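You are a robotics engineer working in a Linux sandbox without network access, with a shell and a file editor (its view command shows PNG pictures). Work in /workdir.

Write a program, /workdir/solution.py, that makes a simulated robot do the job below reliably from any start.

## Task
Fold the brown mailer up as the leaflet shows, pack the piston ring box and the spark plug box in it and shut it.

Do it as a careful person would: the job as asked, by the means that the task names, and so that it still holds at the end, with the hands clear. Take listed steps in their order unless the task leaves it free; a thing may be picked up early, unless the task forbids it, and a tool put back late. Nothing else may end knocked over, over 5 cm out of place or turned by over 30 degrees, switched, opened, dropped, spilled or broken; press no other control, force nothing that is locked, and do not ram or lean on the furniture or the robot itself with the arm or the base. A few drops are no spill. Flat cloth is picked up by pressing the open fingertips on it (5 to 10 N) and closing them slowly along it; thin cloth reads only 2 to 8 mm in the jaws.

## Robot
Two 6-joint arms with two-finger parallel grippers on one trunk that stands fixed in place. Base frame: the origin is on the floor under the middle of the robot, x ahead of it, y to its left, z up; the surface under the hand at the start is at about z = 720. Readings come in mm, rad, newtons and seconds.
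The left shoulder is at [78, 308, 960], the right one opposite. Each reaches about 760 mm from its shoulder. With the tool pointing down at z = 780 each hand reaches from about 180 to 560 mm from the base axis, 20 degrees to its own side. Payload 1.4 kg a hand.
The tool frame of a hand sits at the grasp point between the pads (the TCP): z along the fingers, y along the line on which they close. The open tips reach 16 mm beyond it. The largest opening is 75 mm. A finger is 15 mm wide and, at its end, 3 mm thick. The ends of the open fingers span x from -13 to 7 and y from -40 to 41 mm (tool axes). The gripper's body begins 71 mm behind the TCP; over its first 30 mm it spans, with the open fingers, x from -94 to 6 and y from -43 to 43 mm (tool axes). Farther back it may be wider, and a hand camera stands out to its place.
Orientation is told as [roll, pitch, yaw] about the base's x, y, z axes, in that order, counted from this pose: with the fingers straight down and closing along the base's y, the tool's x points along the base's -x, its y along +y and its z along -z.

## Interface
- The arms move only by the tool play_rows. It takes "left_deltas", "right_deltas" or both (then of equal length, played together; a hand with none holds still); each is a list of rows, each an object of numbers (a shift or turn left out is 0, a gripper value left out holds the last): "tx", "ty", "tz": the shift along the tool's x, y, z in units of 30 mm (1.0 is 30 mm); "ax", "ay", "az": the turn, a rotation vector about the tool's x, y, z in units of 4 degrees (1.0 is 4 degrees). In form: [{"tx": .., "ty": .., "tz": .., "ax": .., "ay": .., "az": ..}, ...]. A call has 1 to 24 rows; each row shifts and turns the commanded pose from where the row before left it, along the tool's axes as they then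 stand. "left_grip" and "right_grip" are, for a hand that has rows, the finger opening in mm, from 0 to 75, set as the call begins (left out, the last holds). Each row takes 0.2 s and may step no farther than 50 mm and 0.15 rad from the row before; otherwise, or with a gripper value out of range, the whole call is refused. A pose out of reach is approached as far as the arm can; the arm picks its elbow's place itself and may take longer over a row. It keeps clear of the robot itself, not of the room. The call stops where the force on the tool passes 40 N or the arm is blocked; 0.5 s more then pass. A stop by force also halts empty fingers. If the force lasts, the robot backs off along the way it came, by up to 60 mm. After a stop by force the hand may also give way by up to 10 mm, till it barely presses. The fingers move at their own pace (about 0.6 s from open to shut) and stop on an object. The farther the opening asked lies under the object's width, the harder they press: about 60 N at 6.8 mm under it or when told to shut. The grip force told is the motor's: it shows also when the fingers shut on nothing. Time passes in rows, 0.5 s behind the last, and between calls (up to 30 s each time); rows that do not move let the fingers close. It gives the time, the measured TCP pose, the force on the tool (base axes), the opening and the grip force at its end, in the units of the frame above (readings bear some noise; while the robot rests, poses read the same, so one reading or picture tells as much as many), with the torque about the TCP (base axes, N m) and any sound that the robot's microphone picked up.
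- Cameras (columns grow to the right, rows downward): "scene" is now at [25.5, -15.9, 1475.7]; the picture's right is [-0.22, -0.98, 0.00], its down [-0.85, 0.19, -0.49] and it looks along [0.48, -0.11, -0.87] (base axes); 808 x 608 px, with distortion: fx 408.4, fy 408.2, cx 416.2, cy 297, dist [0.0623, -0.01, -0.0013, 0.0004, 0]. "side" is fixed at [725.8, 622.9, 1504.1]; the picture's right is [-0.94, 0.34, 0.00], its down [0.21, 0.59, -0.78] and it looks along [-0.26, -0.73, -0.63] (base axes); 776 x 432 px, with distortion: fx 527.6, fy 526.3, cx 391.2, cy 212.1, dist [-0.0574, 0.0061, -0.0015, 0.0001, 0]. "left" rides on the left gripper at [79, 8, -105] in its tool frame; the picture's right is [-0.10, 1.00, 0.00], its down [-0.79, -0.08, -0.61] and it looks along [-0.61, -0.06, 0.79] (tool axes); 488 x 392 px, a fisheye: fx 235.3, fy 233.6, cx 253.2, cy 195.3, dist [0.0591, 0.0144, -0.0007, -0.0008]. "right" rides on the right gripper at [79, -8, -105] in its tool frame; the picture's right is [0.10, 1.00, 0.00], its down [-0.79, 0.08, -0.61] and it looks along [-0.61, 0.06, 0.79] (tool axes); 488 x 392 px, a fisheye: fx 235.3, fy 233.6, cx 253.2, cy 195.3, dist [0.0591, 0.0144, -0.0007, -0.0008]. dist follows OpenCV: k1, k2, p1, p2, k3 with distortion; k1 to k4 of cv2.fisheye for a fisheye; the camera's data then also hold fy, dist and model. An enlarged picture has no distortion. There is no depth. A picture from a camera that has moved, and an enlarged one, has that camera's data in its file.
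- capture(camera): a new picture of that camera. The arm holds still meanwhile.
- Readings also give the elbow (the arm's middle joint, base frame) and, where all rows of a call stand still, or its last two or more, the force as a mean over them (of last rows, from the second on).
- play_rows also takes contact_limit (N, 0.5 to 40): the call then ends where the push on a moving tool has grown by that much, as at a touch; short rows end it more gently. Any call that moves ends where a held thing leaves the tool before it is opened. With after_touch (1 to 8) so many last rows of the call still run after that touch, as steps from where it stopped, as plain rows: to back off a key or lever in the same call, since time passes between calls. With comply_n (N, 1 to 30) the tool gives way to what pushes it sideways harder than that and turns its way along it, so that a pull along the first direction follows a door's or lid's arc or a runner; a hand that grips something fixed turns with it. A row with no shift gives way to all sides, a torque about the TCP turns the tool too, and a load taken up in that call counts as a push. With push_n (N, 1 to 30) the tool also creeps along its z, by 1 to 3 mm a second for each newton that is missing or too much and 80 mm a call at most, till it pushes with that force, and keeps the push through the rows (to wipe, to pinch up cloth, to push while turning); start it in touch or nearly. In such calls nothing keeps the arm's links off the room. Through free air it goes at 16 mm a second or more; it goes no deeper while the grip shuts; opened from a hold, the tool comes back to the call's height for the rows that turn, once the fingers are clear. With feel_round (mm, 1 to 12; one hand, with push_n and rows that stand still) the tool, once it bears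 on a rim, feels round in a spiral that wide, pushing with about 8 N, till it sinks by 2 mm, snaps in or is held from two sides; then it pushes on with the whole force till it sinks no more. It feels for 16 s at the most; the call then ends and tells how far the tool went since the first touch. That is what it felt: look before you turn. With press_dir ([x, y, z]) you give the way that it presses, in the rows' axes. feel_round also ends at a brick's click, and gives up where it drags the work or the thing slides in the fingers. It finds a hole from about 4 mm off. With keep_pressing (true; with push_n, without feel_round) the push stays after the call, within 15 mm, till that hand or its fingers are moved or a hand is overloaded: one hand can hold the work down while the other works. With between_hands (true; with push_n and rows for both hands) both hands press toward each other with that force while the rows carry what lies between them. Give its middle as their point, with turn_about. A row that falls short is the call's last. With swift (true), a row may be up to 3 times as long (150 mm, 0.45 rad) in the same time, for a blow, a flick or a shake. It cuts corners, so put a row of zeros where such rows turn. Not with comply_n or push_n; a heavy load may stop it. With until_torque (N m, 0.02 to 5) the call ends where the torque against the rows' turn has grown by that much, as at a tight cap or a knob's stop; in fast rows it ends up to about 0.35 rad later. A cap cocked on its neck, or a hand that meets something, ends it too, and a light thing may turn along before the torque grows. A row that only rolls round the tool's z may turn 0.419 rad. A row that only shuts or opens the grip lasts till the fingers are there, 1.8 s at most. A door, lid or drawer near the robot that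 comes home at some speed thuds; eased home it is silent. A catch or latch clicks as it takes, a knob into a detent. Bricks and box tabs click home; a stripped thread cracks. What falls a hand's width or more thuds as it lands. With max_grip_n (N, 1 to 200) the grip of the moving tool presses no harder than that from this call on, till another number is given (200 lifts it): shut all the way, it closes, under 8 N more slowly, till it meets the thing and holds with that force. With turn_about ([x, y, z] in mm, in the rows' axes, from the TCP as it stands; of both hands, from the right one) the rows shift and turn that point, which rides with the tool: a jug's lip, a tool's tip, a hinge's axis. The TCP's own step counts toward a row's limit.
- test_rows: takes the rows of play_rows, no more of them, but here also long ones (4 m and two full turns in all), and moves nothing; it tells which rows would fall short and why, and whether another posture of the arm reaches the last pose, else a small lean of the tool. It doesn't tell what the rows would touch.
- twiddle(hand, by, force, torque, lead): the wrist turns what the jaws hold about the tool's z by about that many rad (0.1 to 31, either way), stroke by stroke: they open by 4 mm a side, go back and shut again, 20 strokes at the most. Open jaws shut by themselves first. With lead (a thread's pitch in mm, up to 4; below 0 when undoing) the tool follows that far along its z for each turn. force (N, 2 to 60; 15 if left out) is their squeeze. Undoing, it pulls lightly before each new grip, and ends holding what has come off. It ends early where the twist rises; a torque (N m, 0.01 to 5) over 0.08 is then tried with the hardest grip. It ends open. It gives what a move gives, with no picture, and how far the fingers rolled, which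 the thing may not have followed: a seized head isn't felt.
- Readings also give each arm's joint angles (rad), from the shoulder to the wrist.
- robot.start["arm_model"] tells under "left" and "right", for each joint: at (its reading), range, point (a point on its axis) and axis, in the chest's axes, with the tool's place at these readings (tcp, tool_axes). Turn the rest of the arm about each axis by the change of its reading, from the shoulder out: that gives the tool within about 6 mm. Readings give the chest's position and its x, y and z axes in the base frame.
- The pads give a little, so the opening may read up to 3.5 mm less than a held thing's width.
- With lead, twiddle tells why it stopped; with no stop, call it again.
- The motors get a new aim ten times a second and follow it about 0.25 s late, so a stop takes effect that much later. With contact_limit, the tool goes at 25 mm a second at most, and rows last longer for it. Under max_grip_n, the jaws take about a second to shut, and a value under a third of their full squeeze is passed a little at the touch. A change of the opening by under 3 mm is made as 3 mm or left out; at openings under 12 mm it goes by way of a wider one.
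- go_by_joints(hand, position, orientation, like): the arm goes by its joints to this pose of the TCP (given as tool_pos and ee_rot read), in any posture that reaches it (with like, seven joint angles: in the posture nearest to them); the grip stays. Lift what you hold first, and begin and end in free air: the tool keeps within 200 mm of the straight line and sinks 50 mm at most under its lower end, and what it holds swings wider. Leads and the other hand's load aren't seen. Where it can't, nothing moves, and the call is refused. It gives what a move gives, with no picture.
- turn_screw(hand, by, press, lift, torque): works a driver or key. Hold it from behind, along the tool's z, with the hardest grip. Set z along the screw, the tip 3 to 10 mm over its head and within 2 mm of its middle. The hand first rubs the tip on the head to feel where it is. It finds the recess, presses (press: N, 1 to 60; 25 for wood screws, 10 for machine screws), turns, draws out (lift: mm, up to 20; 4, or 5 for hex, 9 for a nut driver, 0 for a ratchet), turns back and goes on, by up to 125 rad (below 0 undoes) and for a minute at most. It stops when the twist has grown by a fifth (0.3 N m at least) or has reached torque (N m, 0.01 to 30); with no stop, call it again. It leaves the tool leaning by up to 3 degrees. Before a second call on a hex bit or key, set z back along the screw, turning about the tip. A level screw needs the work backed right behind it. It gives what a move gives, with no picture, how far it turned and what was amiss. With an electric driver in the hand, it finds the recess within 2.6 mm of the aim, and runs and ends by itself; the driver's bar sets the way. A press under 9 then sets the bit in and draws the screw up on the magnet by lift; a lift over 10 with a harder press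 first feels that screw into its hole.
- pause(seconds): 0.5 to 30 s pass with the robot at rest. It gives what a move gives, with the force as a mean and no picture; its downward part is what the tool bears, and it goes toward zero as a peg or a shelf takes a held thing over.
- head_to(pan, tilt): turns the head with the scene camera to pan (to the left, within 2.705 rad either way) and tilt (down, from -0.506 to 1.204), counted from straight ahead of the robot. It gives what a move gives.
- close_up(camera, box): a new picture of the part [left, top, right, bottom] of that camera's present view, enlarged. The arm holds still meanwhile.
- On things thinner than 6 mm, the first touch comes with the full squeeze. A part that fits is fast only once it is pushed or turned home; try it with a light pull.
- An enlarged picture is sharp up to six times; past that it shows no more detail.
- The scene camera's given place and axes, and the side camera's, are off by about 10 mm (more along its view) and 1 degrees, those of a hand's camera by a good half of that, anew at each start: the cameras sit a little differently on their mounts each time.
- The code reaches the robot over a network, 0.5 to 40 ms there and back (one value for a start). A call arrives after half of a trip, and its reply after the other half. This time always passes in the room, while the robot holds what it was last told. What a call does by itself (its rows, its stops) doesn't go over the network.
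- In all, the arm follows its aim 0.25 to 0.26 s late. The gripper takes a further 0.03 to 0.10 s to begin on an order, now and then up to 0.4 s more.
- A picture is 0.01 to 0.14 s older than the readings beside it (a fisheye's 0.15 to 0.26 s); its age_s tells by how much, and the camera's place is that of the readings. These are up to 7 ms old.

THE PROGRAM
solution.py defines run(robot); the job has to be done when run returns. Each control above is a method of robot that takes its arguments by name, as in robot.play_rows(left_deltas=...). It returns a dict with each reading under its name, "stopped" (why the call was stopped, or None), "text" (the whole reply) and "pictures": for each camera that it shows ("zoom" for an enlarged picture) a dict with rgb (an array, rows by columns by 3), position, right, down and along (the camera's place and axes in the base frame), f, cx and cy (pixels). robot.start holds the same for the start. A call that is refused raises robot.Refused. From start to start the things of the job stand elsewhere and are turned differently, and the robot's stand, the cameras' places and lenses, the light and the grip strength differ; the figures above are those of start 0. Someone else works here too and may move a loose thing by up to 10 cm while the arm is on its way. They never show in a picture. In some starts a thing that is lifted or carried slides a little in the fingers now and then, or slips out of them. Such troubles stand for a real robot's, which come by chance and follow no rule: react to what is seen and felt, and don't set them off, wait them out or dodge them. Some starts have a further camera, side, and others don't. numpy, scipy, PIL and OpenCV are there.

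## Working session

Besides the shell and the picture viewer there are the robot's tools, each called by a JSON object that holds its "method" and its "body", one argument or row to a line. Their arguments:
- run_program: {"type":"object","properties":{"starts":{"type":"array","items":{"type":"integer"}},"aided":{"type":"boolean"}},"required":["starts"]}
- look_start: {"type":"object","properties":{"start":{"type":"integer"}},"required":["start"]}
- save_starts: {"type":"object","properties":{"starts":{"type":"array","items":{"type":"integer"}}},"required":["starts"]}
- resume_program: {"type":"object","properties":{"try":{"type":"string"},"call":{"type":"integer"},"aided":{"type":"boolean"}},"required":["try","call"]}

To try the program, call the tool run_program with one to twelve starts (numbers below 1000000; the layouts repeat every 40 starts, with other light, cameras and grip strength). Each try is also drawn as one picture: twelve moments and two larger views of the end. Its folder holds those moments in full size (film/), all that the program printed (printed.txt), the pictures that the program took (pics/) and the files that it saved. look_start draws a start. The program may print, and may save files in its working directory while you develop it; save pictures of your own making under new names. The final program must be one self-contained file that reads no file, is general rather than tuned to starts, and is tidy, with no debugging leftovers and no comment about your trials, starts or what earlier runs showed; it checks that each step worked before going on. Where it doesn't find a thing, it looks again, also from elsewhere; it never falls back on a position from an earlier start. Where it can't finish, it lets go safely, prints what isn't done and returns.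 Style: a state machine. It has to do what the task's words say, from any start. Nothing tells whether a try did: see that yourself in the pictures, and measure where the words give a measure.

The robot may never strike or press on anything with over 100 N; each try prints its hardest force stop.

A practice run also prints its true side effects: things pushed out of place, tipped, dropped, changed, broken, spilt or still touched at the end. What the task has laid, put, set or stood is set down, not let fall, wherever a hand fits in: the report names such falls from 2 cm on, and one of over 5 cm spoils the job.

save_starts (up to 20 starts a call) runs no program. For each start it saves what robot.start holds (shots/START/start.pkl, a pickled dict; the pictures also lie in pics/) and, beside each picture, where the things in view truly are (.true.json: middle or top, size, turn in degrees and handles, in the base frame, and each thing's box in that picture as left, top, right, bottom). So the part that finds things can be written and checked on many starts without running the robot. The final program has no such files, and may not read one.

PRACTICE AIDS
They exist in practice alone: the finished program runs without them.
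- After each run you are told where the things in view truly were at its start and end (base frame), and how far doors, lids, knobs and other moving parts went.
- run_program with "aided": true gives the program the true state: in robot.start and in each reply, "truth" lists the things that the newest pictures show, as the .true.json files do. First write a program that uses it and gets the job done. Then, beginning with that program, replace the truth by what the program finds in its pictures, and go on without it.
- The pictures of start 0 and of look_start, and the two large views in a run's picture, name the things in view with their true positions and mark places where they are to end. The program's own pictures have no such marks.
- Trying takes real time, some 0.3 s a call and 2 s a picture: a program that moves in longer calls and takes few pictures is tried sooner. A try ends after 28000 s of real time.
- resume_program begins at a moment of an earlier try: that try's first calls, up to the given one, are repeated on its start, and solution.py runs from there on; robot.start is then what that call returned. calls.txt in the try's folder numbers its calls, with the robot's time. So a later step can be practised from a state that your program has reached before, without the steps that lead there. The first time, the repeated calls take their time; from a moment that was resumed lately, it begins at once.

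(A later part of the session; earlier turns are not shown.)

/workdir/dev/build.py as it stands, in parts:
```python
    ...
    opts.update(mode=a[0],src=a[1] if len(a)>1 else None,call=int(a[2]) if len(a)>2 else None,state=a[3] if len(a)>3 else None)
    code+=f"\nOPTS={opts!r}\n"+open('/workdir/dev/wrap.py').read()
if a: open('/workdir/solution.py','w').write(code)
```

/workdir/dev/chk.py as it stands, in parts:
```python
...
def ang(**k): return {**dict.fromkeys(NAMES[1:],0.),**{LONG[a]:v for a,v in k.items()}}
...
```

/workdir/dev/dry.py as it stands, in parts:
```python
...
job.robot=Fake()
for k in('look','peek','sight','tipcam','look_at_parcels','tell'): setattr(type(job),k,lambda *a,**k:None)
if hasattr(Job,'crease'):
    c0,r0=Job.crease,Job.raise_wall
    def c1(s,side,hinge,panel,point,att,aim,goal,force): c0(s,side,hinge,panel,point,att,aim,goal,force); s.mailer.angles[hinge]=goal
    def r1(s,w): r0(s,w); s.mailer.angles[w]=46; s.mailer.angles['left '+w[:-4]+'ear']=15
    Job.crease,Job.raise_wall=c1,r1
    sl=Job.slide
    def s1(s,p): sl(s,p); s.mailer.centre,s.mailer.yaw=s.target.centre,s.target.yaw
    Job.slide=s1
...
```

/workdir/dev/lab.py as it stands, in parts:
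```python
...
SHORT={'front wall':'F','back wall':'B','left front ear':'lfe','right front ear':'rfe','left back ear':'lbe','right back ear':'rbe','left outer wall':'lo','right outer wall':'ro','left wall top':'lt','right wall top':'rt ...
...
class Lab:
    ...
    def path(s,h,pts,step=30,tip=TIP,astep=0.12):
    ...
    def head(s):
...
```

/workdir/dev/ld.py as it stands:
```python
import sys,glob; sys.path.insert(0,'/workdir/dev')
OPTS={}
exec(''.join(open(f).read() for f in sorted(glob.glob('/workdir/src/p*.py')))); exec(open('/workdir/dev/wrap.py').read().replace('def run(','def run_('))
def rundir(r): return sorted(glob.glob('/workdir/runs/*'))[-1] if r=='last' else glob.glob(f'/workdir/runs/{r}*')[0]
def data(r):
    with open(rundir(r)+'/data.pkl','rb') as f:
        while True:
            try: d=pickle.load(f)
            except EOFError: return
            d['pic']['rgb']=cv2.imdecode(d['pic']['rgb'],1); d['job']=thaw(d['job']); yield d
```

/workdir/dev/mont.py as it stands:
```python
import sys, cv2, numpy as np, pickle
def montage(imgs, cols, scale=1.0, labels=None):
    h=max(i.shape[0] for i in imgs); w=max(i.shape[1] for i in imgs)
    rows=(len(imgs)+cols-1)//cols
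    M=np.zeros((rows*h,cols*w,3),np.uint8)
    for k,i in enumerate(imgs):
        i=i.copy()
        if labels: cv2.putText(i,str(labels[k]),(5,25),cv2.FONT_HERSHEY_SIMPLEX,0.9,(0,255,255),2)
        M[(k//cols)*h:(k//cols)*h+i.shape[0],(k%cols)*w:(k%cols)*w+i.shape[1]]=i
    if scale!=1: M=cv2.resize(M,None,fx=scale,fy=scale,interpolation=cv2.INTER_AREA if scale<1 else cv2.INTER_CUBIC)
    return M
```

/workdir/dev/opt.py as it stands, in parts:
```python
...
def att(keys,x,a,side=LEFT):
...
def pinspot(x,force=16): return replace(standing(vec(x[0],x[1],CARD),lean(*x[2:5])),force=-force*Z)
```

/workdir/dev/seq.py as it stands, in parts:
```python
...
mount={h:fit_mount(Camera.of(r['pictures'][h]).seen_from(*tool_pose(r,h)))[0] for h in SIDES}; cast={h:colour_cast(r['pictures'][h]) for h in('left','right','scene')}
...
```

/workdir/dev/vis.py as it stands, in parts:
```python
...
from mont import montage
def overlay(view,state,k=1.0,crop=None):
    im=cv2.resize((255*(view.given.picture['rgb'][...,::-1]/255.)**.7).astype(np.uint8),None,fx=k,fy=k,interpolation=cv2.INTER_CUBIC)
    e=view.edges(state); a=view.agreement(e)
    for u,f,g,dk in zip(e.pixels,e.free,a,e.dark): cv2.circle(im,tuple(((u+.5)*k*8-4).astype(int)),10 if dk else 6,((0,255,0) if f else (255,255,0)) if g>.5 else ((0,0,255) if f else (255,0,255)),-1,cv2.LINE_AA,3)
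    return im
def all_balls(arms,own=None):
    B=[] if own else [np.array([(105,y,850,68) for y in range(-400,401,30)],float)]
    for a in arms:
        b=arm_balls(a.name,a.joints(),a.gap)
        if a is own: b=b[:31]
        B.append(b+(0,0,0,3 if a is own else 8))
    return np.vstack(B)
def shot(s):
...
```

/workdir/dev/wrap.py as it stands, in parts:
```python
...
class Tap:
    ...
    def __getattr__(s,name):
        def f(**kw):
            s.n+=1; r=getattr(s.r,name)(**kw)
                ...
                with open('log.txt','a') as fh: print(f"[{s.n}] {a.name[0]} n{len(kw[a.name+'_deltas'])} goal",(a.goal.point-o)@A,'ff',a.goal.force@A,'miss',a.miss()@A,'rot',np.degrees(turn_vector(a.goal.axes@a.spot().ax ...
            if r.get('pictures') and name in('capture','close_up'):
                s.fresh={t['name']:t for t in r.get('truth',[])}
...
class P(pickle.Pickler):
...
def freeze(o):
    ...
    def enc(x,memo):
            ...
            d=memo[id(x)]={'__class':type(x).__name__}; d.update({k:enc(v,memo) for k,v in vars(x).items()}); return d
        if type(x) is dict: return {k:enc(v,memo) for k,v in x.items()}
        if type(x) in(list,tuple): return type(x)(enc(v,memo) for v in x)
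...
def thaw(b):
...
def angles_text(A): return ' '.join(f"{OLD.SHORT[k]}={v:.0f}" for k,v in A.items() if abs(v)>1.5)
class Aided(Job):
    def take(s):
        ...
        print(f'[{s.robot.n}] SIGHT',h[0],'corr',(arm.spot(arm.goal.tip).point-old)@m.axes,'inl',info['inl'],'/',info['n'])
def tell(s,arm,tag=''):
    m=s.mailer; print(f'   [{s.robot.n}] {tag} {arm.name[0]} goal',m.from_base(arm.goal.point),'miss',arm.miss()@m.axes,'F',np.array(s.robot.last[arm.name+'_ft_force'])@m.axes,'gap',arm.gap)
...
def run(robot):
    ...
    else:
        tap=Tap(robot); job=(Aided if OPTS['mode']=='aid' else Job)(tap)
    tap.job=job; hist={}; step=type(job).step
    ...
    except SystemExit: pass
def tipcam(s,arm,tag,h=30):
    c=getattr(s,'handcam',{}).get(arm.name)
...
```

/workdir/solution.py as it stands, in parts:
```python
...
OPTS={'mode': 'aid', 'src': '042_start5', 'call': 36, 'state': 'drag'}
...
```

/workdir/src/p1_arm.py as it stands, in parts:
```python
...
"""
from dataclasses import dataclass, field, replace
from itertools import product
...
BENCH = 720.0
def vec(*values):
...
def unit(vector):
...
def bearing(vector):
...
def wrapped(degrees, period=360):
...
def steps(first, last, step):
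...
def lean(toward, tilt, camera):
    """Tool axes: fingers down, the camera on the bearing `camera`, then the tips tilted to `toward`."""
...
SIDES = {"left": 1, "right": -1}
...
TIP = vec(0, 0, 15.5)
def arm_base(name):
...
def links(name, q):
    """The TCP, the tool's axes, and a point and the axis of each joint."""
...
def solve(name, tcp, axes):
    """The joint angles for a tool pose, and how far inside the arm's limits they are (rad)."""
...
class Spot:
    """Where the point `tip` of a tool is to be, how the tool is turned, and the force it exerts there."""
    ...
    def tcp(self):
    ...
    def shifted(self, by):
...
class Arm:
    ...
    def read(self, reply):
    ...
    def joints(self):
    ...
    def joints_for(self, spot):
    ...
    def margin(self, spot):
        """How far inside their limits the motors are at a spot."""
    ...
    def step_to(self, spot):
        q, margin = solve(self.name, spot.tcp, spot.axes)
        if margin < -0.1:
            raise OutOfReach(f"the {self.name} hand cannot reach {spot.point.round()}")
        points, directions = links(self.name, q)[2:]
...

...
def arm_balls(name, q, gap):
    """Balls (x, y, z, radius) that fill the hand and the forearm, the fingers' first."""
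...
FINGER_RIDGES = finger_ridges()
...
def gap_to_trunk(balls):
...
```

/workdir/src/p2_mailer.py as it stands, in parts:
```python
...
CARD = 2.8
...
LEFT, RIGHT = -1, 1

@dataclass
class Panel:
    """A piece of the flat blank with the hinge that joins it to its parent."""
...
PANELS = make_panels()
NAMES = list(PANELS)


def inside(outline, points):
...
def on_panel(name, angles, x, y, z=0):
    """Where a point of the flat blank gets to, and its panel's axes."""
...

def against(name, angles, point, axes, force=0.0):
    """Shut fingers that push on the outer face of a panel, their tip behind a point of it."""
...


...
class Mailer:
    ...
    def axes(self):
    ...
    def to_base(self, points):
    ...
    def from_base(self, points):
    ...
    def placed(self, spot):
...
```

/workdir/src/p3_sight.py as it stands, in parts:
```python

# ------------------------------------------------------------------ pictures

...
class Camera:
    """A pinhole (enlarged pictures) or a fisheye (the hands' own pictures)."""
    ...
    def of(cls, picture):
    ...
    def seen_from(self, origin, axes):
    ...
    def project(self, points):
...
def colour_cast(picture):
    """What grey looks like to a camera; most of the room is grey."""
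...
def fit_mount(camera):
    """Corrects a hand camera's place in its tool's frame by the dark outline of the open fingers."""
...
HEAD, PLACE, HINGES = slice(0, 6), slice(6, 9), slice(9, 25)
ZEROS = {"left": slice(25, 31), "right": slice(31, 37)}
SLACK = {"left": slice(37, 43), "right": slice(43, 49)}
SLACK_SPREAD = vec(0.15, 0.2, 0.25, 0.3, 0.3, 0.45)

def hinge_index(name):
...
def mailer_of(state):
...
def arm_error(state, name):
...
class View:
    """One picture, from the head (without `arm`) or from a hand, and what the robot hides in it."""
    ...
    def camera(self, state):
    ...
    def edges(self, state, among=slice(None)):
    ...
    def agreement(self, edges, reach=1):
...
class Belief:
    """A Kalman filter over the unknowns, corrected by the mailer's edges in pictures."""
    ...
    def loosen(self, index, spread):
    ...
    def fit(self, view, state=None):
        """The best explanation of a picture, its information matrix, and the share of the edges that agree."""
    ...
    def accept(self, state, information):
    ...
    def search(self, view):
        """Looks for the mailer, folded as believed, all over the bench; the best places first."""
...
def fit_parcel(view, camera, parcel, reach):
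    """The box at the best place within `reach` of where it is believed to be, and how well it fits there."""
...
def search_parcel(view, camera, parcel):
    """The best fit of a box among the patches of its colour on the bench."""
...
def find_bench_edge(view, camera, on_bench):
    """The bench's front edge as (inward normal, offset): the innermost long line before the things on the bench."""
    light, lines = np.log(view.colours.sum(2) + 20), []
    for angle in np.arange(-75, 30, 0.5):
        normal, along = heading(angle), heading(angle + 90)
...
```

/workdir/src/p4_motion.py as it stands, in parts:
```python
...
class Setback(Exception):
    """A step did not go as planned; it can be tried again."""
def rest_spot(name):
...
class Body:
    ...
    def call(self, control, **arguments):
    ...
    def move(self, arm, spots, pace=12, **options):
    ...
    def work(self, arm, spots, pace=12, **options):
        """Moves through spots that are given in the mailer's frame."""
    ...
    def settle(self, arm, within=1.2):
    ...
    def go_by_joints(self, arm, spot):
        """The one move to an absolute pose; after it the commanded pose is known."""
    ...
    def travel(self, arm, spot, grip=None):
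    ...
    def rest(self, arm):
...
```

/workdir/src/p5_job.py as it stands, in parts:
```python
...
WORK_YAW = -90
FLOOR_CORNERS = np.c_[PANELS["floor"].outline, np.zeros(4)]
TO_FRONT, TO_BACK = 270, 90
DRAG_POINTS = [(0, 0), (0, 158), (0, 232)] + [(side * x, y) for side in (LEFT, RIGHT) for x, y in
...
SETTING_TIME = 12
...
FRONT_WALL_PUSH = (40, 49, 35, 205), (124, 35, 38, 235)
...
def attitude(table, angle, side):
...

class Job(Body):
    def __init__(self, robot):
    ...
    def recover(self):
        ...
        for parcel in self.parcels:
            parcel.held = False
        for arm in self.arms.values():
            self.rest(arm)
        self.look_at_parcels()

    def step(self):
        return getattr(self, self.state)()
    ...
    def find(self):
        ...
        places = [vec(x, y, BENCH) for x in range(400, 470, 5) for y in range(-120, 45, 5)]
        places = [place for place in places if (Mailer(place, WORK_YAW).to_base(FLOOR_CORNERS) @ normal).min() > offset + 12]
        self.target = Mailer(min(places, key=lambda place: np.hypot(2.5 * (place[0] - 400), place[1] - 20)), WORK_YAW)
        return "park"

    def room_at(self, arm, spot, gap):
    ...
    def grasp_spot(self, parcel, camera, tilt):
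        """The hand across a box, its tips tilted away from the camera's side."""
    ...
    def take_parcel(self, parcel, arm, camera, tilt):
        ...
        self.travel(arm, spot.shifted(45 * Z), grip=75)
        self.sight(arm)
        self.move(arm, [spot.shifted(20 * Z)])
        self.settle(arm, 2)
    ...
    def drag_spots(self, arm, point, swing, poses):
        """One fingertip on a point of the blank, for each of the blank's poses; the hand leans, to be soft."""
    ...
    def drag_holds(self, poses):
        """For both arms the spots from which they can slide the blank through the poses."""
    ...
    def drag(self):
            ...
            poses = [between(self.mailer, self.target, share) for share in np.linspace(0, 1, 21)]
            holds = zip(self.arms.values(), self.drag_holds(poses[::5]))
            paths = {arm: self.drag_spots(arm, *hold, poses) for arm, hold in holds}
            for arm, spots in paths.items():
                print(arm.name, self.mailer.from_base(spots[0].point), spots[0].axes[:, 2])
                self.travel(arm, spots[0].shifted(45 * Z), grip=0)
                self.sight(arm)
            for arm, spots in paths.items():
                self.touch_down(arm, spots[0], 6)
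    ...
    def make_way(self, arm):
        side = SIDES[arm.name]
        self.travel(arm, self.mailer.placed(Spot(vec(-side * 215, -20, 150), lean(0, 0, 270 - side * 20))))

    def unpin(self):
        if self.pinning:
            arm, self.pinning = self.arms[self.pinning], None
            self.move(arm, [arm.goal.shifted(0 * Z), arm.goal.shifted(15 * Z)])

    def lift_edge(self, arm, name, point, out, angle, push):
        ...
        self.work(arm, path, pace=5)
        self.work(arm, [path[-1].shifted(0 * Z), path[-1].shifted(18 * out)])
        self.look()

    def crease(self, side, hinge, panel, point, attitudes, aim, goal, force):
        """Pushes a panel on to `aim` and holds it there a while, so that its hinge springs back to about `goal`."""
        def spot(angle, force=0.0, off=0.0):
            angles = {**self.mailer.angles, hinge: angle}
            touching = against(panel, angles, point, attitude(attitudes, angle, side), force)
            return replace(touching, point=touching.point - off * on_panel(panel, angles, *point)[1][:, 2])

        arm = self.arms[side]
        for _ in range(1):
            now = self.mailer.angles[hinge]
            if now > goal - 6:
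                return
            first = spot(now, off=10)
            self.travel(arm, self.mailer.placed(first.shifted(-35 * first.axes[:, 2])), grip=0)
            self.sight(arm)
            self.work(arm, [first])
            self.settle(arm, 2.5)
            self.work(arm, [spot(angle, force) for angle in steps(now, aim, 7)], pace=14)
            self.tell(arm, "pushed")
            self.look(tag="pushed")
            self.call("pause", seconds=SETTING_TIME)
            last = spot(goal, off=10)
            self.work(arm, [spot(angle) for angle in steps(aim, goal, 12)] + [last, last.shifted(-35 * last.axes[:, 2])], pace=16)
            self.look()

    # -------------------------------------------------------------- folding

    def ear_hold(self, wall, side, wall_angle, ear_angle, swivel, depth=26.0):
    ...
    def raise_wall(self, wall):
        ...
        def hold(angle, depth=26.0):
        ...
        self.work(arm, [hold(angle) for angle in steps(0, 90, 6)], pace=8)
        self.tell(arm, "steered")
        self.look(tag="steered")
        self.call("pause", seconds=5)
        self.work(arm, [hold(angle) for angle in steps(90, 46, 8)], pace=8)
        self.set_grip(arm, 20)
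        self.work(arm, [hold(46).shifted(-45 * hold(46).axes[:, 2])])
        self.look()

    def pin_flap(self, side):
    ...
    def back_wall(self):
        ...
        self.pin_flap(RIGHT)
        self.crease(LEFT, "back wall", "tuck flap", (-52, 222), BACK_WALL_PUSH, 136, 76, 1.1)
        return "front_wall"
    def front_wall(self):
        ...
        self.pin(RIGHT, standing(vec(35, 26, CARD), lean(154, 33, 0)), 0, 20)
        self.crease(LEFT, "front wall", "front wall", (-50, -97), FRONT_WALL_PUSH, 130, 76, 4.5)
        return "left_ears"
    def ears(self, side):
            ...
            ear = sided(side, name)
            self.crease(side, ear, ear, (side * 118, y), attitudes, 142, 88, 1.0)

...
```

```bash
cd /workdir; cat >> src/p4_motion.py <<'E'

# ------------------------------------------------------------------ looking

HEAD_PAN, HEAD_TILT = -0.05, 1.05
SHOULDER_PLATE = np.array([(105, y, 850, 68) for y in range(-400, 401, 30)], float)
OWN_HAND_BALLS = 31
GOOD_SHARE, GOOD_PARCEL = 0.62, 0.7


class Watcher(Body):
    """The body with its three cameras, and what they tell of the work and of the arms' own errors."""

    def __init__(self, robot):
        super().__init__(robot)
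        pictures = robot.start["pictures"]
        self.belief = Belief()
        self.casts = {name: colour_cast(pictures[name]) for name in ("scene", *SIDES)}
        self.mounts = {arm.name: fit_mount(Camera.of(pictures[arm.name]).seen_from(*arm.reading)) for arm in self.arms.values()}
        self.head = None

    def adopt(self):
        self.mailer = mailer_of(self.belief.state)
        for arm in self.arms.values():
            arm.offset = arm_error(self.belief.state, arm.name)

    def expect(self, angles, spread=12):
        for hinge, angle in angles.items():
            self.belief.expect(hinge_index(hinge), angle, spread)
        self.adopt()

    def hiding(self, looking=None):
        """Balls for what the robot hides from a camera."""
        balls = [] if looking else [SHOULDER_PLATE]
        for arm in self.arms.values():
            filled = arm_balls(arm.name, arm.joints(), arm.gap)
            balls.append(filled[:OWN_HAND_BALLS] + (0, 0, 0, 3) if arm is looking else filled + (0, 0, 0, 8))
        return np.vstack(balls)

    def head_view(self, point, radius):
        """An enlarged picture of what lies within a radius of a point."""
        size = vec(*self.head.picture["rgb"].shape[1::-1])
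        half = np.minimum(self.head.picture["f"] * radius / np.linalg.norm(point - self.head.position) * size / size[1], size / 2)
        middle = np.clip(self.head.project(point), half, size - half)
        box = np.r_[middle - half, middle + half].round().astype(int).tolist()
        picture = self.call("close_up", camera="scene", box=box)["pictures"]["zoom"]
        return View(Camera.of(picture), self.casts["scene"], self.hiding())

    def hand_view(self, arm):
        time.sleep(0.4)
        picture = self.call("capture", camera=arm.name)["pictures"][arm.name]
        if self.mounts[arm.name][1] < 0.7 and arm.gap > 74:
            anew = fit_mount(Camera.of(picture).seen_from(*arm.reading))
            self.mounts[arm.name] = max(self.mounts[arm.name], anew, key=lambda mount: mount[1])
        self.belief.expect(SLACK[arm.name], 0, SLACK_SPREAD)
        self.belief.loosen(ZEROS[arm.name], 0.03)
        return View(replace(self.mounts[arm.name][0], picture=picture), self.casts[arm.name], self.hiding(arm), arm)

    def explain(self, view, needed=GOOD_SHARE):
        state, information, share = self.belief.fit(view)
        if share >= needed:
            self.belief.accept(state, information)
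            self.adopt()
        return share >= needed

    def search_mailer(self):
        """Finds the mailer wherever it is on the bench."""
        view = self.head_view(vec(440, -60, BENCH), 420)
        for place in self.belief.search(view):
            self.belief.expect(PLACE, place, (10, 10, 4))
            if self.explain(view, 0.5):
                return view
        raise Setback("the mailer is not to be seen")

    def look(self):
        """Sees from the head how the mailer lies after it was touched."""
        view = self.head_view(self.mailer.to_base(vec(0, 50, 50)), 205)
        for place, hinges in (((2.5, 2.5, 1.2), 3.2), ((12, 12, 6), 10)):
            self.belief.loosen(PLACE, place)
            self.belief.loosen(HINGES, hinges)
            if self.explain(view):
                return
        self.search_mailer()

    def sight(self, arm):
        """Sees from a hand where its fingers truly are; a mailer that is not where it was is a setback."""
        self.belief.loosen(PLACE, (0.5, 0.5, 0.15))
        self.belief.loosen(HINGES, 0.7)
        view = self.hand_view(arm)
        if not self.explain(view, 0.5):
            before = self.mailer
            self.look()
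            if np.linalg.norm(self.mailer.to_base(FLOOR_CORNERS) - before.to_base(FLOOR_CORNERS), axis=1).max() > 10:
                raise Setback("the mailer has moved")
            self.explain(view, 0.35)
        return view

    def look_at_parcel(self, parcel):
        """Finds a box from the head: where it was, else anywhere on the bench; says whether it is there."""
        for anywhere in (False, True):
            if anywhere:
                view = self.head_view(vec(520, 40, BENCH), 380)
                found, score = search_parcel(view, view.camera(self.belief.state), parcel)
                if score < 0.3:
                    return False
                parcel.centre = found.centre
            if parcel.centre is not None:
                view = self.head_view(parcel.centre, 130)
                found, score = fit_parcel(view, view.camera(self.belief.state), parcel, 24)
                if score > GOOD_PARCEL:
                    parcel.centre, parcel.yaw = found.centre, found.yaw
                    return True
        return False

    def look_at_parcels(self):
        for parcel in self.parcels:
            if not parcel.packed and not self.look_at_parcel(parcel):
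                raise Setback(f"the {parcel.name} is not to be seen")

    def survey(self):
        """Takes the hands out of the view, then finds the mailer, the boxes and the bench's edge."""
        for arm in self.arms.values():
            self.go_by_joints(arm, rest_spot(arm.name))
        self.call("head_to", pan=HEAD_PAN, tilt=HEAD_TILT)
        self.head = Camera.of(self.call("capture", camera="scene")["pictures"]["scene"])
        self.belief.state[PLACE] = 400, -100, -90
        view = self.search_mailer()
        self.look()
        self.look_at_parcels()
        on_bench = np.array([thing.centre for thing in (self.mailer, *self.parcels)])
        self.edge = find_bench_edge(view, view.camera(self.belief.state), on_bench)[1:]

    def calibrate(self, arm):
        """A look at the flat blank from two sides tells the arm's errors."""
        away = self.mailer.centre - arm_base(arm.name)
        for swing, tilt in ((0, 5), (50 * SIDES[arm.name], 30)):
            self.travel(arm, Spot(self.mailer.centre - 90 * unit(away * (1, 1, 0)) + 110 * Z,
                                  lean(bearing(away) - swing, tilt, bearing(away) + 180 + swing)), grip=75)
            self.sight(arm)
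        self.rest(arm)

E
python3 - <<'E'
s=open('/workdir/src/p1_arm.py').read()
s=s.replace("from dataclasses import","import time\nfrom dataclasses import"); open('/workdir/src/p1_arm.py','w').write(s)
s=open('/workdir/src/p3_sight.py').read()
s=s.replace("SLACK_SPREAD = vec(0.15, 0.2, 0.25, 0.3, 0.3, 0.45)","SLACK_SPREAD = vec(0.25, 0.3, 0.35, 0.45, 0.45, 0.55)").replace("np.arange(-75, 30, 0.5)","np.arange(-65, 20, 0.5)"); open('/workdir/src/p3_sight.py','w').write(s)
s=open('/workdir/src/p2_mailer.py').read()
s=s.replace("NAMES = list(PANELS)\n","NAMES = list(PANELS)\nFLOOR_CORNERS = np.c_[PANELS[\"floor\"].outline, np.zeros(4)]\n"); open('/workdir/src/p2_mailer.py','w').write(s)
s=open('/workdir/src/p5_job.py').read()
s=s.replace('FLOOR_CORNERS = np.c_[PANELS["floor"].outline, np.zeros(4)]\n','').replace("class Job(Body)","class Job(Watcher)")
s=s.replace('''WORK_YAW)
        return "park"''','''WORK_YAW)
        for arm in self.arms.values():
            self.calibrate(arm)
        return "park"''')
s=s.replace('''        self.sight(arm)
        self.move(arm, [spot.shifted(20 * Z)])''','''        view = self.sight(arm)
        found, score = fit_parcel(view, view.camera(self.belief.state), parcel, 16)
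        print("parcel from hand", score, found.centre - parcel.centre, found.yaw - parcel.yaw)
        if score > GOOD_PARCEL:
            camera += wrapped(found.yaw - parcel.yaw, 90)
            parcel.centre, parcel.yaw = found.centre, found.yaw
            spot = self.grasp_spot(parcel, camera, tilt)
        self.move(arm, [spot.shifted(20 * Z)])''')
s=s.replace('''            parcel.held = False
            self.move(arm, [place.shifted(45 * Z)])
            self.rest(arm)
            self.look_at_parcels()''','''            parcel.held, parcel.centre = False, vec(*place.tcp[:2], parcel.centre[2])
            self.move(arm, [place.shifted(45 * Z)])
            self.rest(arm)
            self.look_at_parcel(parcel)''')
s=s.replace('''            holds = zip(self.arms.values(), self.drag_holds(poses[::5]))
            paths = {arm: self.drag_spots(arm, *hold, poses) for arm, hold in holds}
            for arm, spots in paths.items():
                print(arm.name, self.mailer.from_base(spots[0].point), spots[0].axes[:, 2])
                self.travel(arm, spots[0].shifted(45 * Z), grip=0)
                self.sight(arm)
''','''            holds = zip(self.arms.values(), self.drag_holds(poses[::5]))
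            paths = {arm: self.drag_spots(arm, *hold, poses) for arm, hold in holds}
            for arm, spots in paths.items():
                self.travel(arm, spots[0].shifted(45 * Z), grip=0)
                self.sight(arm)
''')
s=s.replace('''                self.rest(arm)
            self.look()
        return "back_wall"''','''                self.rest(arm)
            self.search_mailer()
            self.look()
        return "back_wall"''')
s=s.replace('''        self.work(arm, [path[-1].shifted(0 * Z), path[-1].shifted(18 * out)])
        self.look()''','''        self.work(arm, [path[-1].shifted(0 * Z), path[-1].shifted(18 * out)])
        self.expect({name: 0.4 * angle})
        self.look()''')
s=s.replace('''        self.tell(arm, "steered")
        self.look(tag="steered")
''','')
s=s.replace('''hold(46).axes[:, 2])])
        self.look()''','''hold(46).axes[:, 2])])
        self.expect({wall: 36, ear: 20})
        self.look()''')
# crease
a=s.index("    def crease("); b=s.index("    # -------------------------------------------------------------- folding")
s=s[:a]+'''    def crease(self, side, hinge, panel, point, attitudes, aim, goal, force):
        """Pushes a panel on to `aim` and holds it there a while, so that its hinge springs back to about `goal`."""
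        def spot(angle, force=0.0, off=0.0):
            angles, where = {**self.mailer.angles, hinge: angle}, point(angle)
            touching = against(panel, angles, where, attitude(attitudes, angle, side), force)
            return replace(touching, point=touching.point - off * on_panel(panel, angles, *where)[1][:, 2])

        arm = self.arms[side]
        for _ in range(2):
            now = self.mailer.angles[hinge]
            if now > goal - 8:
                return
            first = spot(now, off=10)
            self.travel(arm, self.mailer.placed(first.shifted(-35 * first.axes[:, 2])), grip=0)
            self.sight(arm)
            self.work(arm, [first])
            self.settle(arm, 2.5)
            self.work(arm, [spot(angle, force * min(1, (angle - now) / 15)) for angle in steps(now, aim, 7)], pace=14)
            self.tell(arm, "pushed")
            self.peek("pushed")
            self.call("pause", seconds=SETTING_TIME)
            last = spot(goal, off=10)
            self.work(arm, [spot(angle) for angle in steps(aim, goal, 12)] + [last, last.shifted(-35 * last.axes[:, 2])], pace=16)
            self.expect({hinge: (2 * goal + now) / 3}, 8 + (goal - now) / 4)
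            self.look()

'''+s[b:]
s=s.replace('"tuck flap", (-52, 222),','"tuck flap", lambda angle: (-52, 222),')
s=s.replace('"front wall", (-50, -97), FRONT_WALL_PUSH, 130, 76, 4.5)','"front wall", lambda angle: (-50, -np.interp(angle, [40, 85], [78, 92])), FRONT_WALL_PUSH, 132, 76, 3.0)')
s=s.replace("ear, (side * 118, y), attitudes","ear, lambda angle: (side * 118, y), attitudes")
open('/workdir/src/p5_job.py','w').write(s)

s=open('/workdir/dev/wrap.py').read()
a=s.index("class Aided(Job)"); b=s.index("def tell(")
s=s[:a]+'''def overlay(view,state,k=1.0):
    im=cv2.resize((255*(view.given.picture['rgb'][...,::-1]/255.)**.7).astype(np.uint8),None,fx=k,fy=k,interpolation=cv2.INTER_CUBIC)
    e=view.edges(state); a=view.agreement(e)
    for u,f,g,dk in zip(e.pixels,e.free,a,e.dark): cv2.circle(im,tuple(((u+.5)*k*8-4).astype(int)),10 if dk else 6,((0,255,0) if f else (255,255,0)) if g>.5 else ((0,0,255) if f else (255,0,255)),-1,cv2.LINE_AA,3)
    return im
def truth_text(s,compare=False):
    T=s.robot.fresh; m=T.get('brown mailer'); A={k:T['brown mailer '+k]['now'] for k in NAMES[1:] if 'brown mailer '+k in T}; B=s.mailer.angles
    t=f"box {m['centre'][0]:.0f},{m['centre'][1]:.0f},{m['centre'][2]-721:.0f} {m['yaw']:.0f} t{m['tilt']} | " if m else ''
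    if not T: return f"est {s.mailer.centre[0]:.0f},{s.mailer.centre[1]:.0f} {s.mailer.yaw:.0f} | "+angles_text(B)
    return t+' '.join(f"{OLD.SHORT[k]}={v:.0f}"+(f"[{B[k]:.0f}]" if compare and abs(B[k]-v)>5 else '') for k,v in A.items() if abs(v)>2.5 or compare and abs(B[k]-v)>5)
def explain(s,view,needed=GOOD_SHARE,orig=Watcher.explain,fit=Belief.fit):
    got=[]; Belief.fit=lambda b,v:got.append(fit(b,v)) or got[0]; a=view.arm
    def tip(st): tcp,ax=links(a.name,view.joints+arm_error(st,a.name))[:2]; return mailer_of(st).from_base(tcp+ax@TIP)
    old=s.belief.state.copy()
    if a: old[SLACK[a.name]]=np.degrees(a.offset)-old[ZEROS[a.name]]
    ok=orig(s,view,needed); Belief.fit=fit; st,_,share=got[0]
    cv2.imwrite(f"v{s.robot.n:03d}_{s.state}_{a.name if a else 'scene'}.jpg",overlay(view,st,1.5 if a else 1))
    if a:
        t=f"[{s.robot.n}] sight {a.name[0]} {share:.2f} corr {tip(st)-tip(old)}"
        if not ok or abs(tip(st)-tip(old)).max()>7: print(t)
        else: print(t,file=open('log.txt','a'))
    else: print(f"[{s.robot.n}] LOOK {share:.2f}",truth_text(s,True) if s.mailer else '')
    return ok
Watcher.explain=explain
def peek(s,tag='',side=False):
    if OPTS['mode']!='aid': return
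    if side and not hasattr(s,'sidecam'): s.sidecam={k:v for k,v in s.call('capture',camera='side')['pictures']['side'].items() if k!='rgb'}
    if side:
        u=OLD.project(s.sidecam,s.mailer.to_base(vec(0,0,50)))[0]; h=60; im=s.call('close_up',camera='side',box=[int(u[0]-h*1.33),int(u[1]-h),int(u[0]+h*1.33),int(u[1]+h)])['pictures']['zoom']['rgb']
    else: im=s.head_view(s.mailer.to_base(vec(0,10,40)),150).given.picture['rgb']
    cv2.imwrite(f"v{s.robot.n:03d}_{tag}_peek.jpg",im[...,::-1]); print(f'[{s.robot.n}] peek {tag}',truth_text(s))
Job.peek=peek
'''+s[b:]
s=s.replace("job=(Aided if OPTS['mode']=='aid' else Job)(tap)","job=Job(tap)")
s=s.replace("if type(x) is dict: return {k:enc(v,memo) for k,v in x.items()}","if type(x) is dict: return {k:(np.zeros(v.shape[:2]+(0,),np.uint8) if k=='rgb' else enc(v,memo)) for k,v in x.items()}")
s=s[:s.index("def tipcam")]
open('/workdir/dev/wrap.py','w').write(s)
s=open('/workdir/dev/vis.py').read()
a=s.index("def overlay"); b=s.index("def all_balls"); open('/workdir/dev/vis.py','w').write(s[:a]+s[b:])
s=open('/workdir/dev/dry.py').read()
s=s.replace("('look','peek','sight','tipcam','look_at_parcels','tell')","('look','peek','sight','look_at_parcels','look_at_parcel','tell','search_mailer')").replace("s.mailer.angles[hinge]=goal","s.expect({hinge:goal})").replace("s.mailer.angles[w]=46; s.mailer.angles['left '+w[:-4]+'ear']=15","s.expect({w:40})").replace("s.mailer.centre,s.mailer.yaw=s.target.centre,s.target.yaw","s.belief.state[PLACE]=*s.target.centre[:2],s.target.yaw; s.adopt()")
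open('/workdir/dev/dry.py','w').write(s)
E
python3 dev/build.py aid; python3 -c "import ast;ast.parse(open('/workdir/solution.py').read())"; cat > /tmp/t.py <<'E'
import sys; sys.path.insert(0,'/workdir/dev')
from vis import *
r=pickle.load(open('/workdir/shots/5/start.pkl','rb'))
class R: start=r
j=Job(R); print(j.mounts['left'][1]); thaw(freeze(j))
for c in [(242,-280),(473,-53),(300,-53),(473,-280)]:
  m=Mailer(vec(*c,720),-90)
  for arm in j.arms.values():
    away=m.centre-arm_base(arm.name); o=[]
    for swing,tilt in ((0,5),(50*SIDES[arm.name],30)):
        sp=Spot(m.centre-90*unit(away*(1,1,0))+110*Z,lean(bearing(away)-swing,tilt,bearing(away)+180+swing)); o.append((round(arm.margin(sp),2),round(gap_to_trunk(arm_balls(arm.name,arm.joints_for(sp),75)))))
    print(c,arm.name,o)
E
python3 /tmp/t.py
```

```text
0.8979591836734694
(242, -280) left [(np.float64(-0.15), -11), (np.float64(0.29), 32)]
(242, -280) right [(np.float64(0.3), -29), (np.float64(0.26), -54)]
(473, -53) left [(np.float64(0.26), 174), (np.float64(0.69), 157)]
(473, -53) right [(np.float64(0.64), 157), (np.float64(1.01), 141)]
(300, -53) left [(np.float64(0.75), 35), (np.float64(0.93), 48)]
(300, -53) right [(np.float64(0.84), 28), (np.float64(0.62), 36)]
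(473, -280) left [(np.float64(-0.83), 109), (np.float64(-0.38), 123)]
(473, -280) right [(np.float64(0.77), 131), (np.float64(0.88), 119)]
```

```bash
cd /workdir; python3 - <<'E'
s=open('/workdir/src/p4_motion.py').read()
a=s.index("        away = self.mailer.centre - arm_base(arm.name)"); b=s.index("            self.sight(arm)\n        self.rest(arm)")
s=s[:a]+'''        side = SIDES[arm.name]
        x, y, _ = self.mailer.to_base(40 * Y)
        point = vec(np.clip(x, 360, 430), side * np.clip(side * y + 70, -40, 250), BENCH + 110)
        away = bearing(point - arm_base(arm.name))
        for swing, tilt in ((0, 5), (50 * side, 30)):
            self.travel(arm, Spot(point, lean(away - swing, tilt, away + 180 + swing)), grip=75)
'''+s[b:]
open('/workdir/src/p4_motion.py','w').write(s)
E
cat > /tmp/t.py <<'E'
import sys; sys.path.insert(0,'/workdir/dev')
from vis import *
for name,side in SIDES.items():
  for x,y in product((360,430),(-40,100,250)):
    point=vec(x,side*y,830); away=bearing(point-arm_base(name)); o=[]
    for swing,tilt in ((0,5),(50*side,30)):
        sp=Spot(point,lean(away-swing,tilt,away+180+swing)); q,mg=solve(name,sp.tcp,sp.axes); o.append((float(round(mg,2)),round(gap_to_trunk(arm_balls(name,q,75)))))
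    if side>0: print(x,y,o)
E
python3 /tmp/t.py; python3 dev/build.py aid --patience 1
```

```text
360 -40 [(0.26, 143), (0.69, 126)]
360 100 [(0.7, 128), (1.03, 111)]
360 250 [(0.79, 113), (0.8, 100)]
430 -40 [(-0.05, 142), (0.38, 183)]
430 100 [(0.47, 186), (0.89, 170)]
430 250 [(0.68, 174), (1.03, 161)]
```

{"method": "run_program", "body": {
  "starts": [5],
  "aided": true
}}

```text
start 5: the program ran to its end; ended at 336 s after 180 calls; force stops 2, the hardest at 60 N; side effects: spares mailer is still touched; picture: runs/048_start5/film.png
truly, at the start (base frame, mm): brown mailer middle [341.0, -71.0, 721.0], turned -121.0 degrees; piston ring box middle [530.0, 145.0, 728.0], turned -90.0 degrees; brown mailer inside top [344.0, -73.0, 723.0], turned -121.0 degrees; spark plug box middle [362.0, 154.0, 730.0], turned 167.0 degrees; brown mailer right back ear middle [353.0, -201.0, 721.0], turned to 0.0 degrees (shut 90.0, open 0.0); brown mailer right lid wing middle [426.0, -236.0, 721.0], turned to 0.0 degrees (shut 90.0, open 0.0); brown mailer back wall middle [409.0, -113.0, 721.0], turned to -0.0 degrees (shut 90.0, open 0.0); brown mailer lid middle [476.0, -154.0, 721.0], turned to -0.0 degrees (shut 90.0, open 0.0); brown mailer right outer wall middle [280.0, -170.0, 721.0], turned to -0.0 degrees (shut 90.0, open 0.0); brown mailer right wall top middle [263.0, -198.0, 721.0], turned to -0.0 degrees (shut 90.0, open 0.0); brown mailer right inner wall middle [247.0, -225.0, 721.0], turned to -0.0 degrees (shut 90.0, open 0.0); brown mailer tuck flap middle [540.0, -193.0, 721.0], turned to -0.0 degrees (shut 90.0, open 0.0); lapping stick middle [350.0, -370.0, 729.0], turned -127.0 degrees; brown mailer left inner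 wall middle [435.0, 83.0, 721.0], turned to -0.0 degrees (shut 90.0, open 0.0); brown mailer left lid wing middle [526.0, -72.0, 721.0], turned to 0.0 degrees (shut 90.0, open 0.0); brown mailer left back ear middle [462.0, -23.0, 721.0], turned to 0.0 degrees (shut 90.0, open 0.0)
truly, at the end (base frame, mm): brown mailer middle [393.0, 24.0, 721.0], turned -90.0 degrees; piston ring box middle [573.0, 386.0, 728.0], turned 9.0 degrees; brown mailer inside top [397.0, 24.0, 723.0], turned -90.0 degrees; spark plug box middle [625.0, 284.0, 730.0], turned 177.0 degrees; brown mailer back wall middle [451.0, 24.0, 750.0], turned to 75.2 degrees (shut 90.0, open 0.0); brown mailer left front ear middle [327.0, 128.0, 745.0], turned to 19.2 degrees (shut 90.0, open 0.0); brown mailer right back ear middle [450.0, -81.0, 749.0], turned to -0.9 degrees (shut 90.0, open 0.0); brown mailer right outer wall middle [392.0, -91.0, 722.0], turned to 0.3 degrees (shut 90.0, open 0.0); brown mailer front wall middle [320.0, 25.0, 741.0], turned to 41.1 degrees (shut 90.0, open 0.0); brown mailer right wall top middle [391.0, -124.0, 722.0], turned to -0.2 degrees (shut 90.0, open 0.0); brown mailer right front ear middle [320.0, -79.0, 740.0], turned to 0.9 degrees (shut 90.0, open 0.0); brown mailer lid middle [470.0, 24.0, 826.0], turned to 1.1 degrees (shut 90.0, open 0.0); brown mailer right lid wing middle [469.0, -72.0, 826.0], turned to 0.0 degrees (shut 90.0, open 0.0); brown mailer right inner wall middle [391.0, -156.0, 722.0], turned to 0.2 degrees (shut 90.0, open 0.0); brown mailer left outer wall middle [394.0, 140.0, 722.0], turned to 0.0 degrees (shut 90.0, open 0.0); brown mailer left wall top middle [394.0, 173.0, 722.0], turned to -0.0 degrees (shut 90.0, open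 0.0)
truly, parts that move: brown mailer right back ear turns from 90 (shut) to 0 (open) degrees: 0 at the start, -0.9 to 0 on the way, -0.9 at the end; brown mailer right lid wing turns from 90 (shut) to 0 (open) degrees: 0 at the start, 0 to 0 on the way, 0 at the end; brown mailer back wall turns from 90 (shut) to 0 (open) degrees: -0 at the start, -0 to 117.6 on the way, 75.2 at the end; brown mailer lid turns from 90 (shut) to 0 (open) degrees: -0 at the start, -0 to 9.9 on the way, 1.1 at the end; brown mailer right outer wall turns from 90 (shut) to 0 (open) degrees: -0 at the start, -0 to 1.1 on the way, 0.3 at the end; brown mailer right wall top turns from 90 (shut) to 0 (open) degrees: -0 at the start, -0.2 to 0.3 on the way, -0.2 at the end; brown mailer right inner wall turns from 90 (shut) to 0 (open) degrees: -0 at the start, -0 to 0.4 on the way, 0.2 at the end; brown mailer tuck flap turns from 90 (shut) to 0 (open) degrees: -0 at the start, -0 to 0.3 on the way, 0.2 at the end
 -7.1 -5.1]
parcel from hand 1.3702973605885338 [ 4.5 -6.7  0. ] -2.333333333333332
   [39] gripped l goal [-204.5  -94.3    7. ] miss [-0.9  0.3  1.5] F [-0.1 -0.8  0.5] gap 23.4
   [41] down l goal [-452.1   65.5    7. ] miss [-2.6  5.9  8.8] F [ 1.8 -4.5  4.2] gap 23.4
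[635.4 272.3 730. ] -3.6666666666666643
== [45] drag
   [56] dragged l goal [-262.5 -103.2    2.8] miss [ 0.7 -3.8 -2. ] F [0.8 4.3 4.3] gap 0.0
   [56] dragged r goal [-116.   182.9    2.8] miss [3.6 8.6 8.5] F [ 5.4 -1.6  4.3] gap 0.0
[60] LOOK 0.93 box 383,1,1 -95 t0 | 
[61] LOOK 0.96 box 383,1,1 -95 t0 | 
   [73] dragged l goal [-205.5  -12.3    2.8] miss [ 1.8 -0.8  0.5] F [1.8 4.4 6.5] gap 0.0
   [73] dragged r goal [152.   29.8   2.8] miss [ 6.1 -2.1  4.2] F [ 3.  -2.8  5. ] gap 0.0
[77] LOOK 0.93 box 392,21,1 -90 t0 | 
[78] LOOK 0.97 box 392,21,1 -90 t0 | 
== [78] back_wall
   [83] pin r goal [-0.   5.   2.8] miss [ 0.9 -0.8 -1.2] F [-0.6  0.2 21.3] gap 0.0
[94] LOOK 0.95 box 392,21,0 -90 t0 | lbe=14
[108] LOOK 0.95 box 392,22,0 -91 t0 | B=43 lbe=17
== [108] back_wall
   [114] pin r goal [180.   -0.    2.8] miss [-0.2 -1.5  1. ] F [ 0.6  0.2 20.7] gap 40.0
   [119] pushed l goal [-52.  -69.1 124.7] miss [ 2.2 -2.5 -0.6] F [-2.   2.8 -0.3] gap 0.0
[120] peek pushed box 392,22,3 -91 t1 | lid=10 lbe=7
[123] LOOK 0.90 box 392,22,1 -91 t0 | B=76 lbe=10[16]
== [123] front_wall
   [130] pin r goal [-0.  -5.   2.8] miss [-1.4  2.3  0.8] F [ 1.1  0.  22. ] gap 0.0
[139] LOOK 0.90 box 392,22,0 -91 t0 | B=76 lfe=18 lbe=10
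[153] LOOK 0.88 box 392,22,0 -91 t0 | F=41 B=76 lfe=19 lbe=10
== [153] front_wall
   [159] pin r goal [35.  26.   2.8] miss [-0.3  0.3 -1.4] F [ 1.6 -0.2 24.3] gap 0.0
   [162] STOP stopped in row 2 (left hand): the force on the tool passed its limit at 49 N (the readings are from after the stop); the commanded pose is now the measured one
setback at front_wall: stopped in row 2 (left hand): the force on the tool passed its limit at 49 N (the readings are from after the stop); the commanded pose is now the measured one
== [170] front_wall
   [177] pin r goal [35.  26.   2.8] miss [-3.5  7.   1.5] F [ 1.  -0.8 25.3] gap 0.0
   [180] STOP stopped in row 3 (left hand): the force on the tool passed its limit at 60 N (the readings are from after the stop); the commanded pose is now the measured one
setback at front_wall: stopped in row 3 (left hand): the force on the tool passed its limit at 60 N (the readings are from after the stop); the commanded pose is now the measured one
```

```bash
cd /workdir; head -16 runs/048*/printed.txt | cut -c1-150; grep -E '^\[(160|161|162)\]' runs/048*/log.txt | cut -c1-150; grep sight runs/048*/log.txt | cut -c1-70 | tr '\n' ';'
```

```text
== [0] find
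[5] LOOK 0.91 box 341,-71,0 -121 t0 | 
[6] LOOK 0.95 box 341,-71,0 -121 t0 | 
[12] sight l 0.88 corr [10.  18.6 14.9]
[17] sight r 0.89 corr [-16.5  21.8  10.7]
== [20] park
piston ring box left 91.0 30 [600.  375.7 727. ]
parcel from hand 1.345947010378346 [  5.3 -12.    0. ] -1.0
   [25] gripped l goal [-278.4   52.3    7. ] miss [-1.  -1.7  1.1] F [-0.6 -0.   1.2] gap 54.2
   [27] down l goal [-518.1  -29.4    7. ] miss [-2.   3.   1.3] F [ 2.  -0.7  6.3] gap 54.2
[584.8 373.8 728. ] -171.33333333333334
spark plug box left 167.66666666666666 30 [645.  269.7 727. ]
[33] sight l 0.70 corr [ 0.7 -7.1 -5.1]
parcel from hand 1.3702973605885338 [ 4.5 -6.7  0. ] -2.333333333333332
   [39] gripped l goal [-204.5  -94.3    7. ] miss [-0.9  0.3  1.5] F [-0.1 -0.8  0.5] gap 23.4
   [41] down l goal [-452.1   65.5    7. ] miss [-2.6  5.9  8.8] F [ 1.8 -4.5  4.2] gap 23.4
[160] l n18 goal [ -63.2 -122.4    6.1] ff [0. 0. 0.] miss [ 3.   1.4 -3.4] rot [-0.5 -0.1  0.1] F [-4.1 -5.8 16.3] g 0.0 | lead [ 0.4  1.   0.8 -0.7 
[161] sight l 0.67 corr [-5.1 -4.8 -4.3]
[162] l n3 goal [ -50.  -107.2  -22.5] ff [0. 0. 0.] miss [ 24.2  22.2 -27.9] rot [-0.3 -2.1  0.2] F [0.4 0.3 0.8] g 0.0 | lead [-0.4  1.  -0.8 -0.7 -
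[14] sight l 0.89 corr [-2.3  0.6  2.3];[19] sight r 0.89 corr [-0.4 -2.5 -0.6];[22] sight l 0.85 corr [-0.4  1.1  1.6];[47] sight l 0.87 corr [0.1 5.4 4.2];[49] sight r 0.91 corr [ 3.2  1.3 -1.9];[63] sight l 0.86 corr [ 0.1 -0.4 -0.4];[65] sight r 0.90 corr [-0.7  4.3  2.3];[81] sight r 0.90 corr [-2.7  0.3  0.3];[85] sight l 0.89 corr [-0.9 -0.1  0.7];[96] sight l 0.85 corr [-0.   0.2 -0.1];[112] sight r 0.88 corr [ 2.7 -4.4 -1.7];[116] sight l 0.81 corr [-2.7 -0.5 -0.1];[128] sight r 0.81 corr [-2.   0.7  0.9];[132] sight l 0.81 corr [-1.8 -4.5 -3.9];[141] sight l 0.80 corr [1.2 2.  1.8];[157] sight r 0.82 corr [-1.1  0.3  2.6];[161] sight l 0.67 corr [-5.1 -4.8 -4.3];[173] sight r 0.83 corr [ 2.1  0.1 -2.2];[179] sight l 0.66 corr [0.6 0.4 0. ];
```

```bash
cd /workdir; python3 - <<'E'
s=open('/workdir/src/p2_mailer.py').read()
a=s.index("def against("); b=s.index("@dataclass\nclass Mailer")
s=s[:a]+'''def against(name, angles, point, axes, force=0.0, off=0.0):
    """Shut fingers that push on the outer face of a panel, their tip behind a point of it and never lower."""
    place, panel = on_panel(name, angles, *point)
    normal = panel[:, 2]
    back = unit(-normal + Z * max(0, normal[2]))
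    ridges, way = (FINGER_RIDGES - TIP) @ axes.T @ panel + CARD / 2 * Z, back @ panel
    depths = -ridges[:, 2] / way[2]
    depth = depths[inside(PANELS[name].outline, (ridges + depths[:, None] * way)[:, :2] + point)].max(initial=CARD / 2)
    push = normal - 0.5 * min(0, axes[:, 2] @ normal) * axes[:, 2]
    return Spot(place + (depth + off) * back, axes, force * push / (push @ normal))


'''+s[b:]
open('/workdir/src/p2_mailer.py','w').write(s)
s=open('/workdir/src/p1_arm.py').read()
s=s.replace("        if margin < -0.1:\n","        if margin < -0.1 or spot.point[2] < BENCH - 3:\n")
open('/workdir/src/p1_arm.py','w').write(s)
s=open('/workdir/src/p5_job.py').read()
s=s.replace('''            angles, where = {**self.mailer.angles, hinge: angle}, point(angle)
            touching = against(panel, angles, where, attitude(attitudes, angle, side), force)
            return replace(touching, point=touching.point - off * on_panel(panel, angles, *where)[1][:, 2])
''','''            return against(panel, {**self.mailer.angles, hinge: angle}, point(angle), attitude(attitudes, angle, side), force, off)
''').replace("(angle - now) / 15","(angle - now) / 30")
open('/workdir/src/p5_job.py','w').write(s)
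E
cat > /tmp/t.py <<'E'
import sys; sys.path.insert(0,'/workdir/dev')
from opt import *
keys=[40,85,130]
def f(x):
    it=[]
    for a in (40,62,85,108,128):
        A=ang(F=a,B=75,lfe=np.interp(a,[40,120],[19,8])); sp=against('front wall',A,(x[9],-np.interp(a,[40,85],[78,92])),att(keys,x,a),3*min(1,(a-40)/30))
        it.append((A,[(LEFT,sp,0,{'front wall':6}),(RIGHT,pinspot([35,26,154,33,0],20),0,{})]))
    return it
for x in ([49,35,205,42,36,220,35,38,235,-50],[55,40,180,50,35,185,40,35,200,-50],[30,45,150,35,40,170,35,35,200,-50]):
    print(score(f(x),detail=True)); print([it[1][0][1].point for it in f(x)])
    x=search(f,x,[6,3,8]*3+[4],n=120,pull=.15); print([it[1][0][1].point for it in f(x)])
E
OMP_NUM_THREADS=1 python3 /tmp/t.py
```

```text
['20:#3 p2 arms', '21:#4 R p0 F 7', '42:#0 L p2 trunk', '46:#3 R p0 rfe 15', '48:#0 L p2 reach3 0.40', '48:#1 L p0 lfe 16']
[array([-50. , -97.9,  19.1]), array([-50. , -83.8,  31.7]), array([-50. , -63.3,  42.7]), array([-50. , -42.8,  42.5]), array([-50. , -28.1,  36.5])]
[50, 34, 205, 41, 44, 228, 32, 39, 240, -53] ['21:#4 R p0 F 7', '35:#3 p0 arms', '41:#2 L p0 lfe 14', '42:#0 L p1 trunk', '46:#3 R p0 rfe 15', '46:#1 L p2 reachr 0.38']
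[array([-52.8, -97.8,  19.1]), array([-52.8, -83.8,  31.7]), array([-52.8, -63.1,  42.7]), array([-52.8, -43. ,  42.6]), array([-52.8, -28.3,  36.7])]
['2:#4 p2 arms', '14:#0 L p1 trunk', '21:#4 R p0 F 7', '39:#0 L p2 reach3 0.33', '46:#3 R p0 rfe 15', '48:#1 L p0 lfe 16']
[array([-50. , -90.1,  19.1]), array([-50. , -75.1,  31.7]), array([-50. , -57.8,  42.7]), array([-50. , -40.9,  41.9]), array([-50. , -27.8,  36.4])]
[54, 24, 181, 46, 37, 174, 41, 37, 151, -57] ['21:#4 R p0 F 7', '28:#0 p1 arms', '36:#1 L p0 lfe 12', '46:#3 R p0 rfe 15', '51:#2 L p2 reachr 0.42', '57:#0 L p1 trunk']
[array([-56.8, -94.9,  19.1]), array([-56.8, -76.3,  31.7]), array([-56.8, -58.6,  42.7]), array([-56.8, -42.9,  42.6]), array([-56.8, -29.1,  37.3])]
['4:#4 p3 arms', '5:#0 L p2 trunk', '21:#4 R p0 F 7', '22:#0 L p2 reach3 0.18', '32:#1 L p0 lfe 11', '34:#1 L p2 reachr 0.28']
[array([-50. , -95.8,  19.1]), array([-50. , -77.6,  31.7]), array([-50. , -59. ,  42.7]), array([-50. , -41.7,  42.2]), array([-50. , -28. ,  36.5])]
[29, 26, 156, 37, 36, 166, 35, 36, 148, -54] ['21:#4 R p0 F 7', '35:#0 L p2 trunk', '35:#4 p0 arms', '38:#1 L p0 lfe 13', '46:#3 R p0 rfe 15', '53:#2 L p2 reachr 0.44']
[array([-54.2, -98.5,  19.1]), array([-54.2, -80.2,  31.7]), array([-54.2, -59.4,  42.7]), array([-54.2, -43.4,  42.7]), array([-54.2, -29.3,  37.5])]
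```

```bash
cd /workdir; sed -i 's/^FRONT_WALL_PUSH = .*/FRONT_WALL_PUSH = (40, 52, 33, 192), (85, 42, 42, 215), (130, 32, 39, 235)/; s/lambda angle: (-50, -np.interp/lambda angle: (-54, -np.interp/' src/p5_job.py; python3 dev/build.py aid 048 153 && OMP_NUM_THREADS=1 python3 dev/dry.py
```

```text
== front_wall
== left_ears
== right_ears
dry ok 56 calls 1.9 s
```

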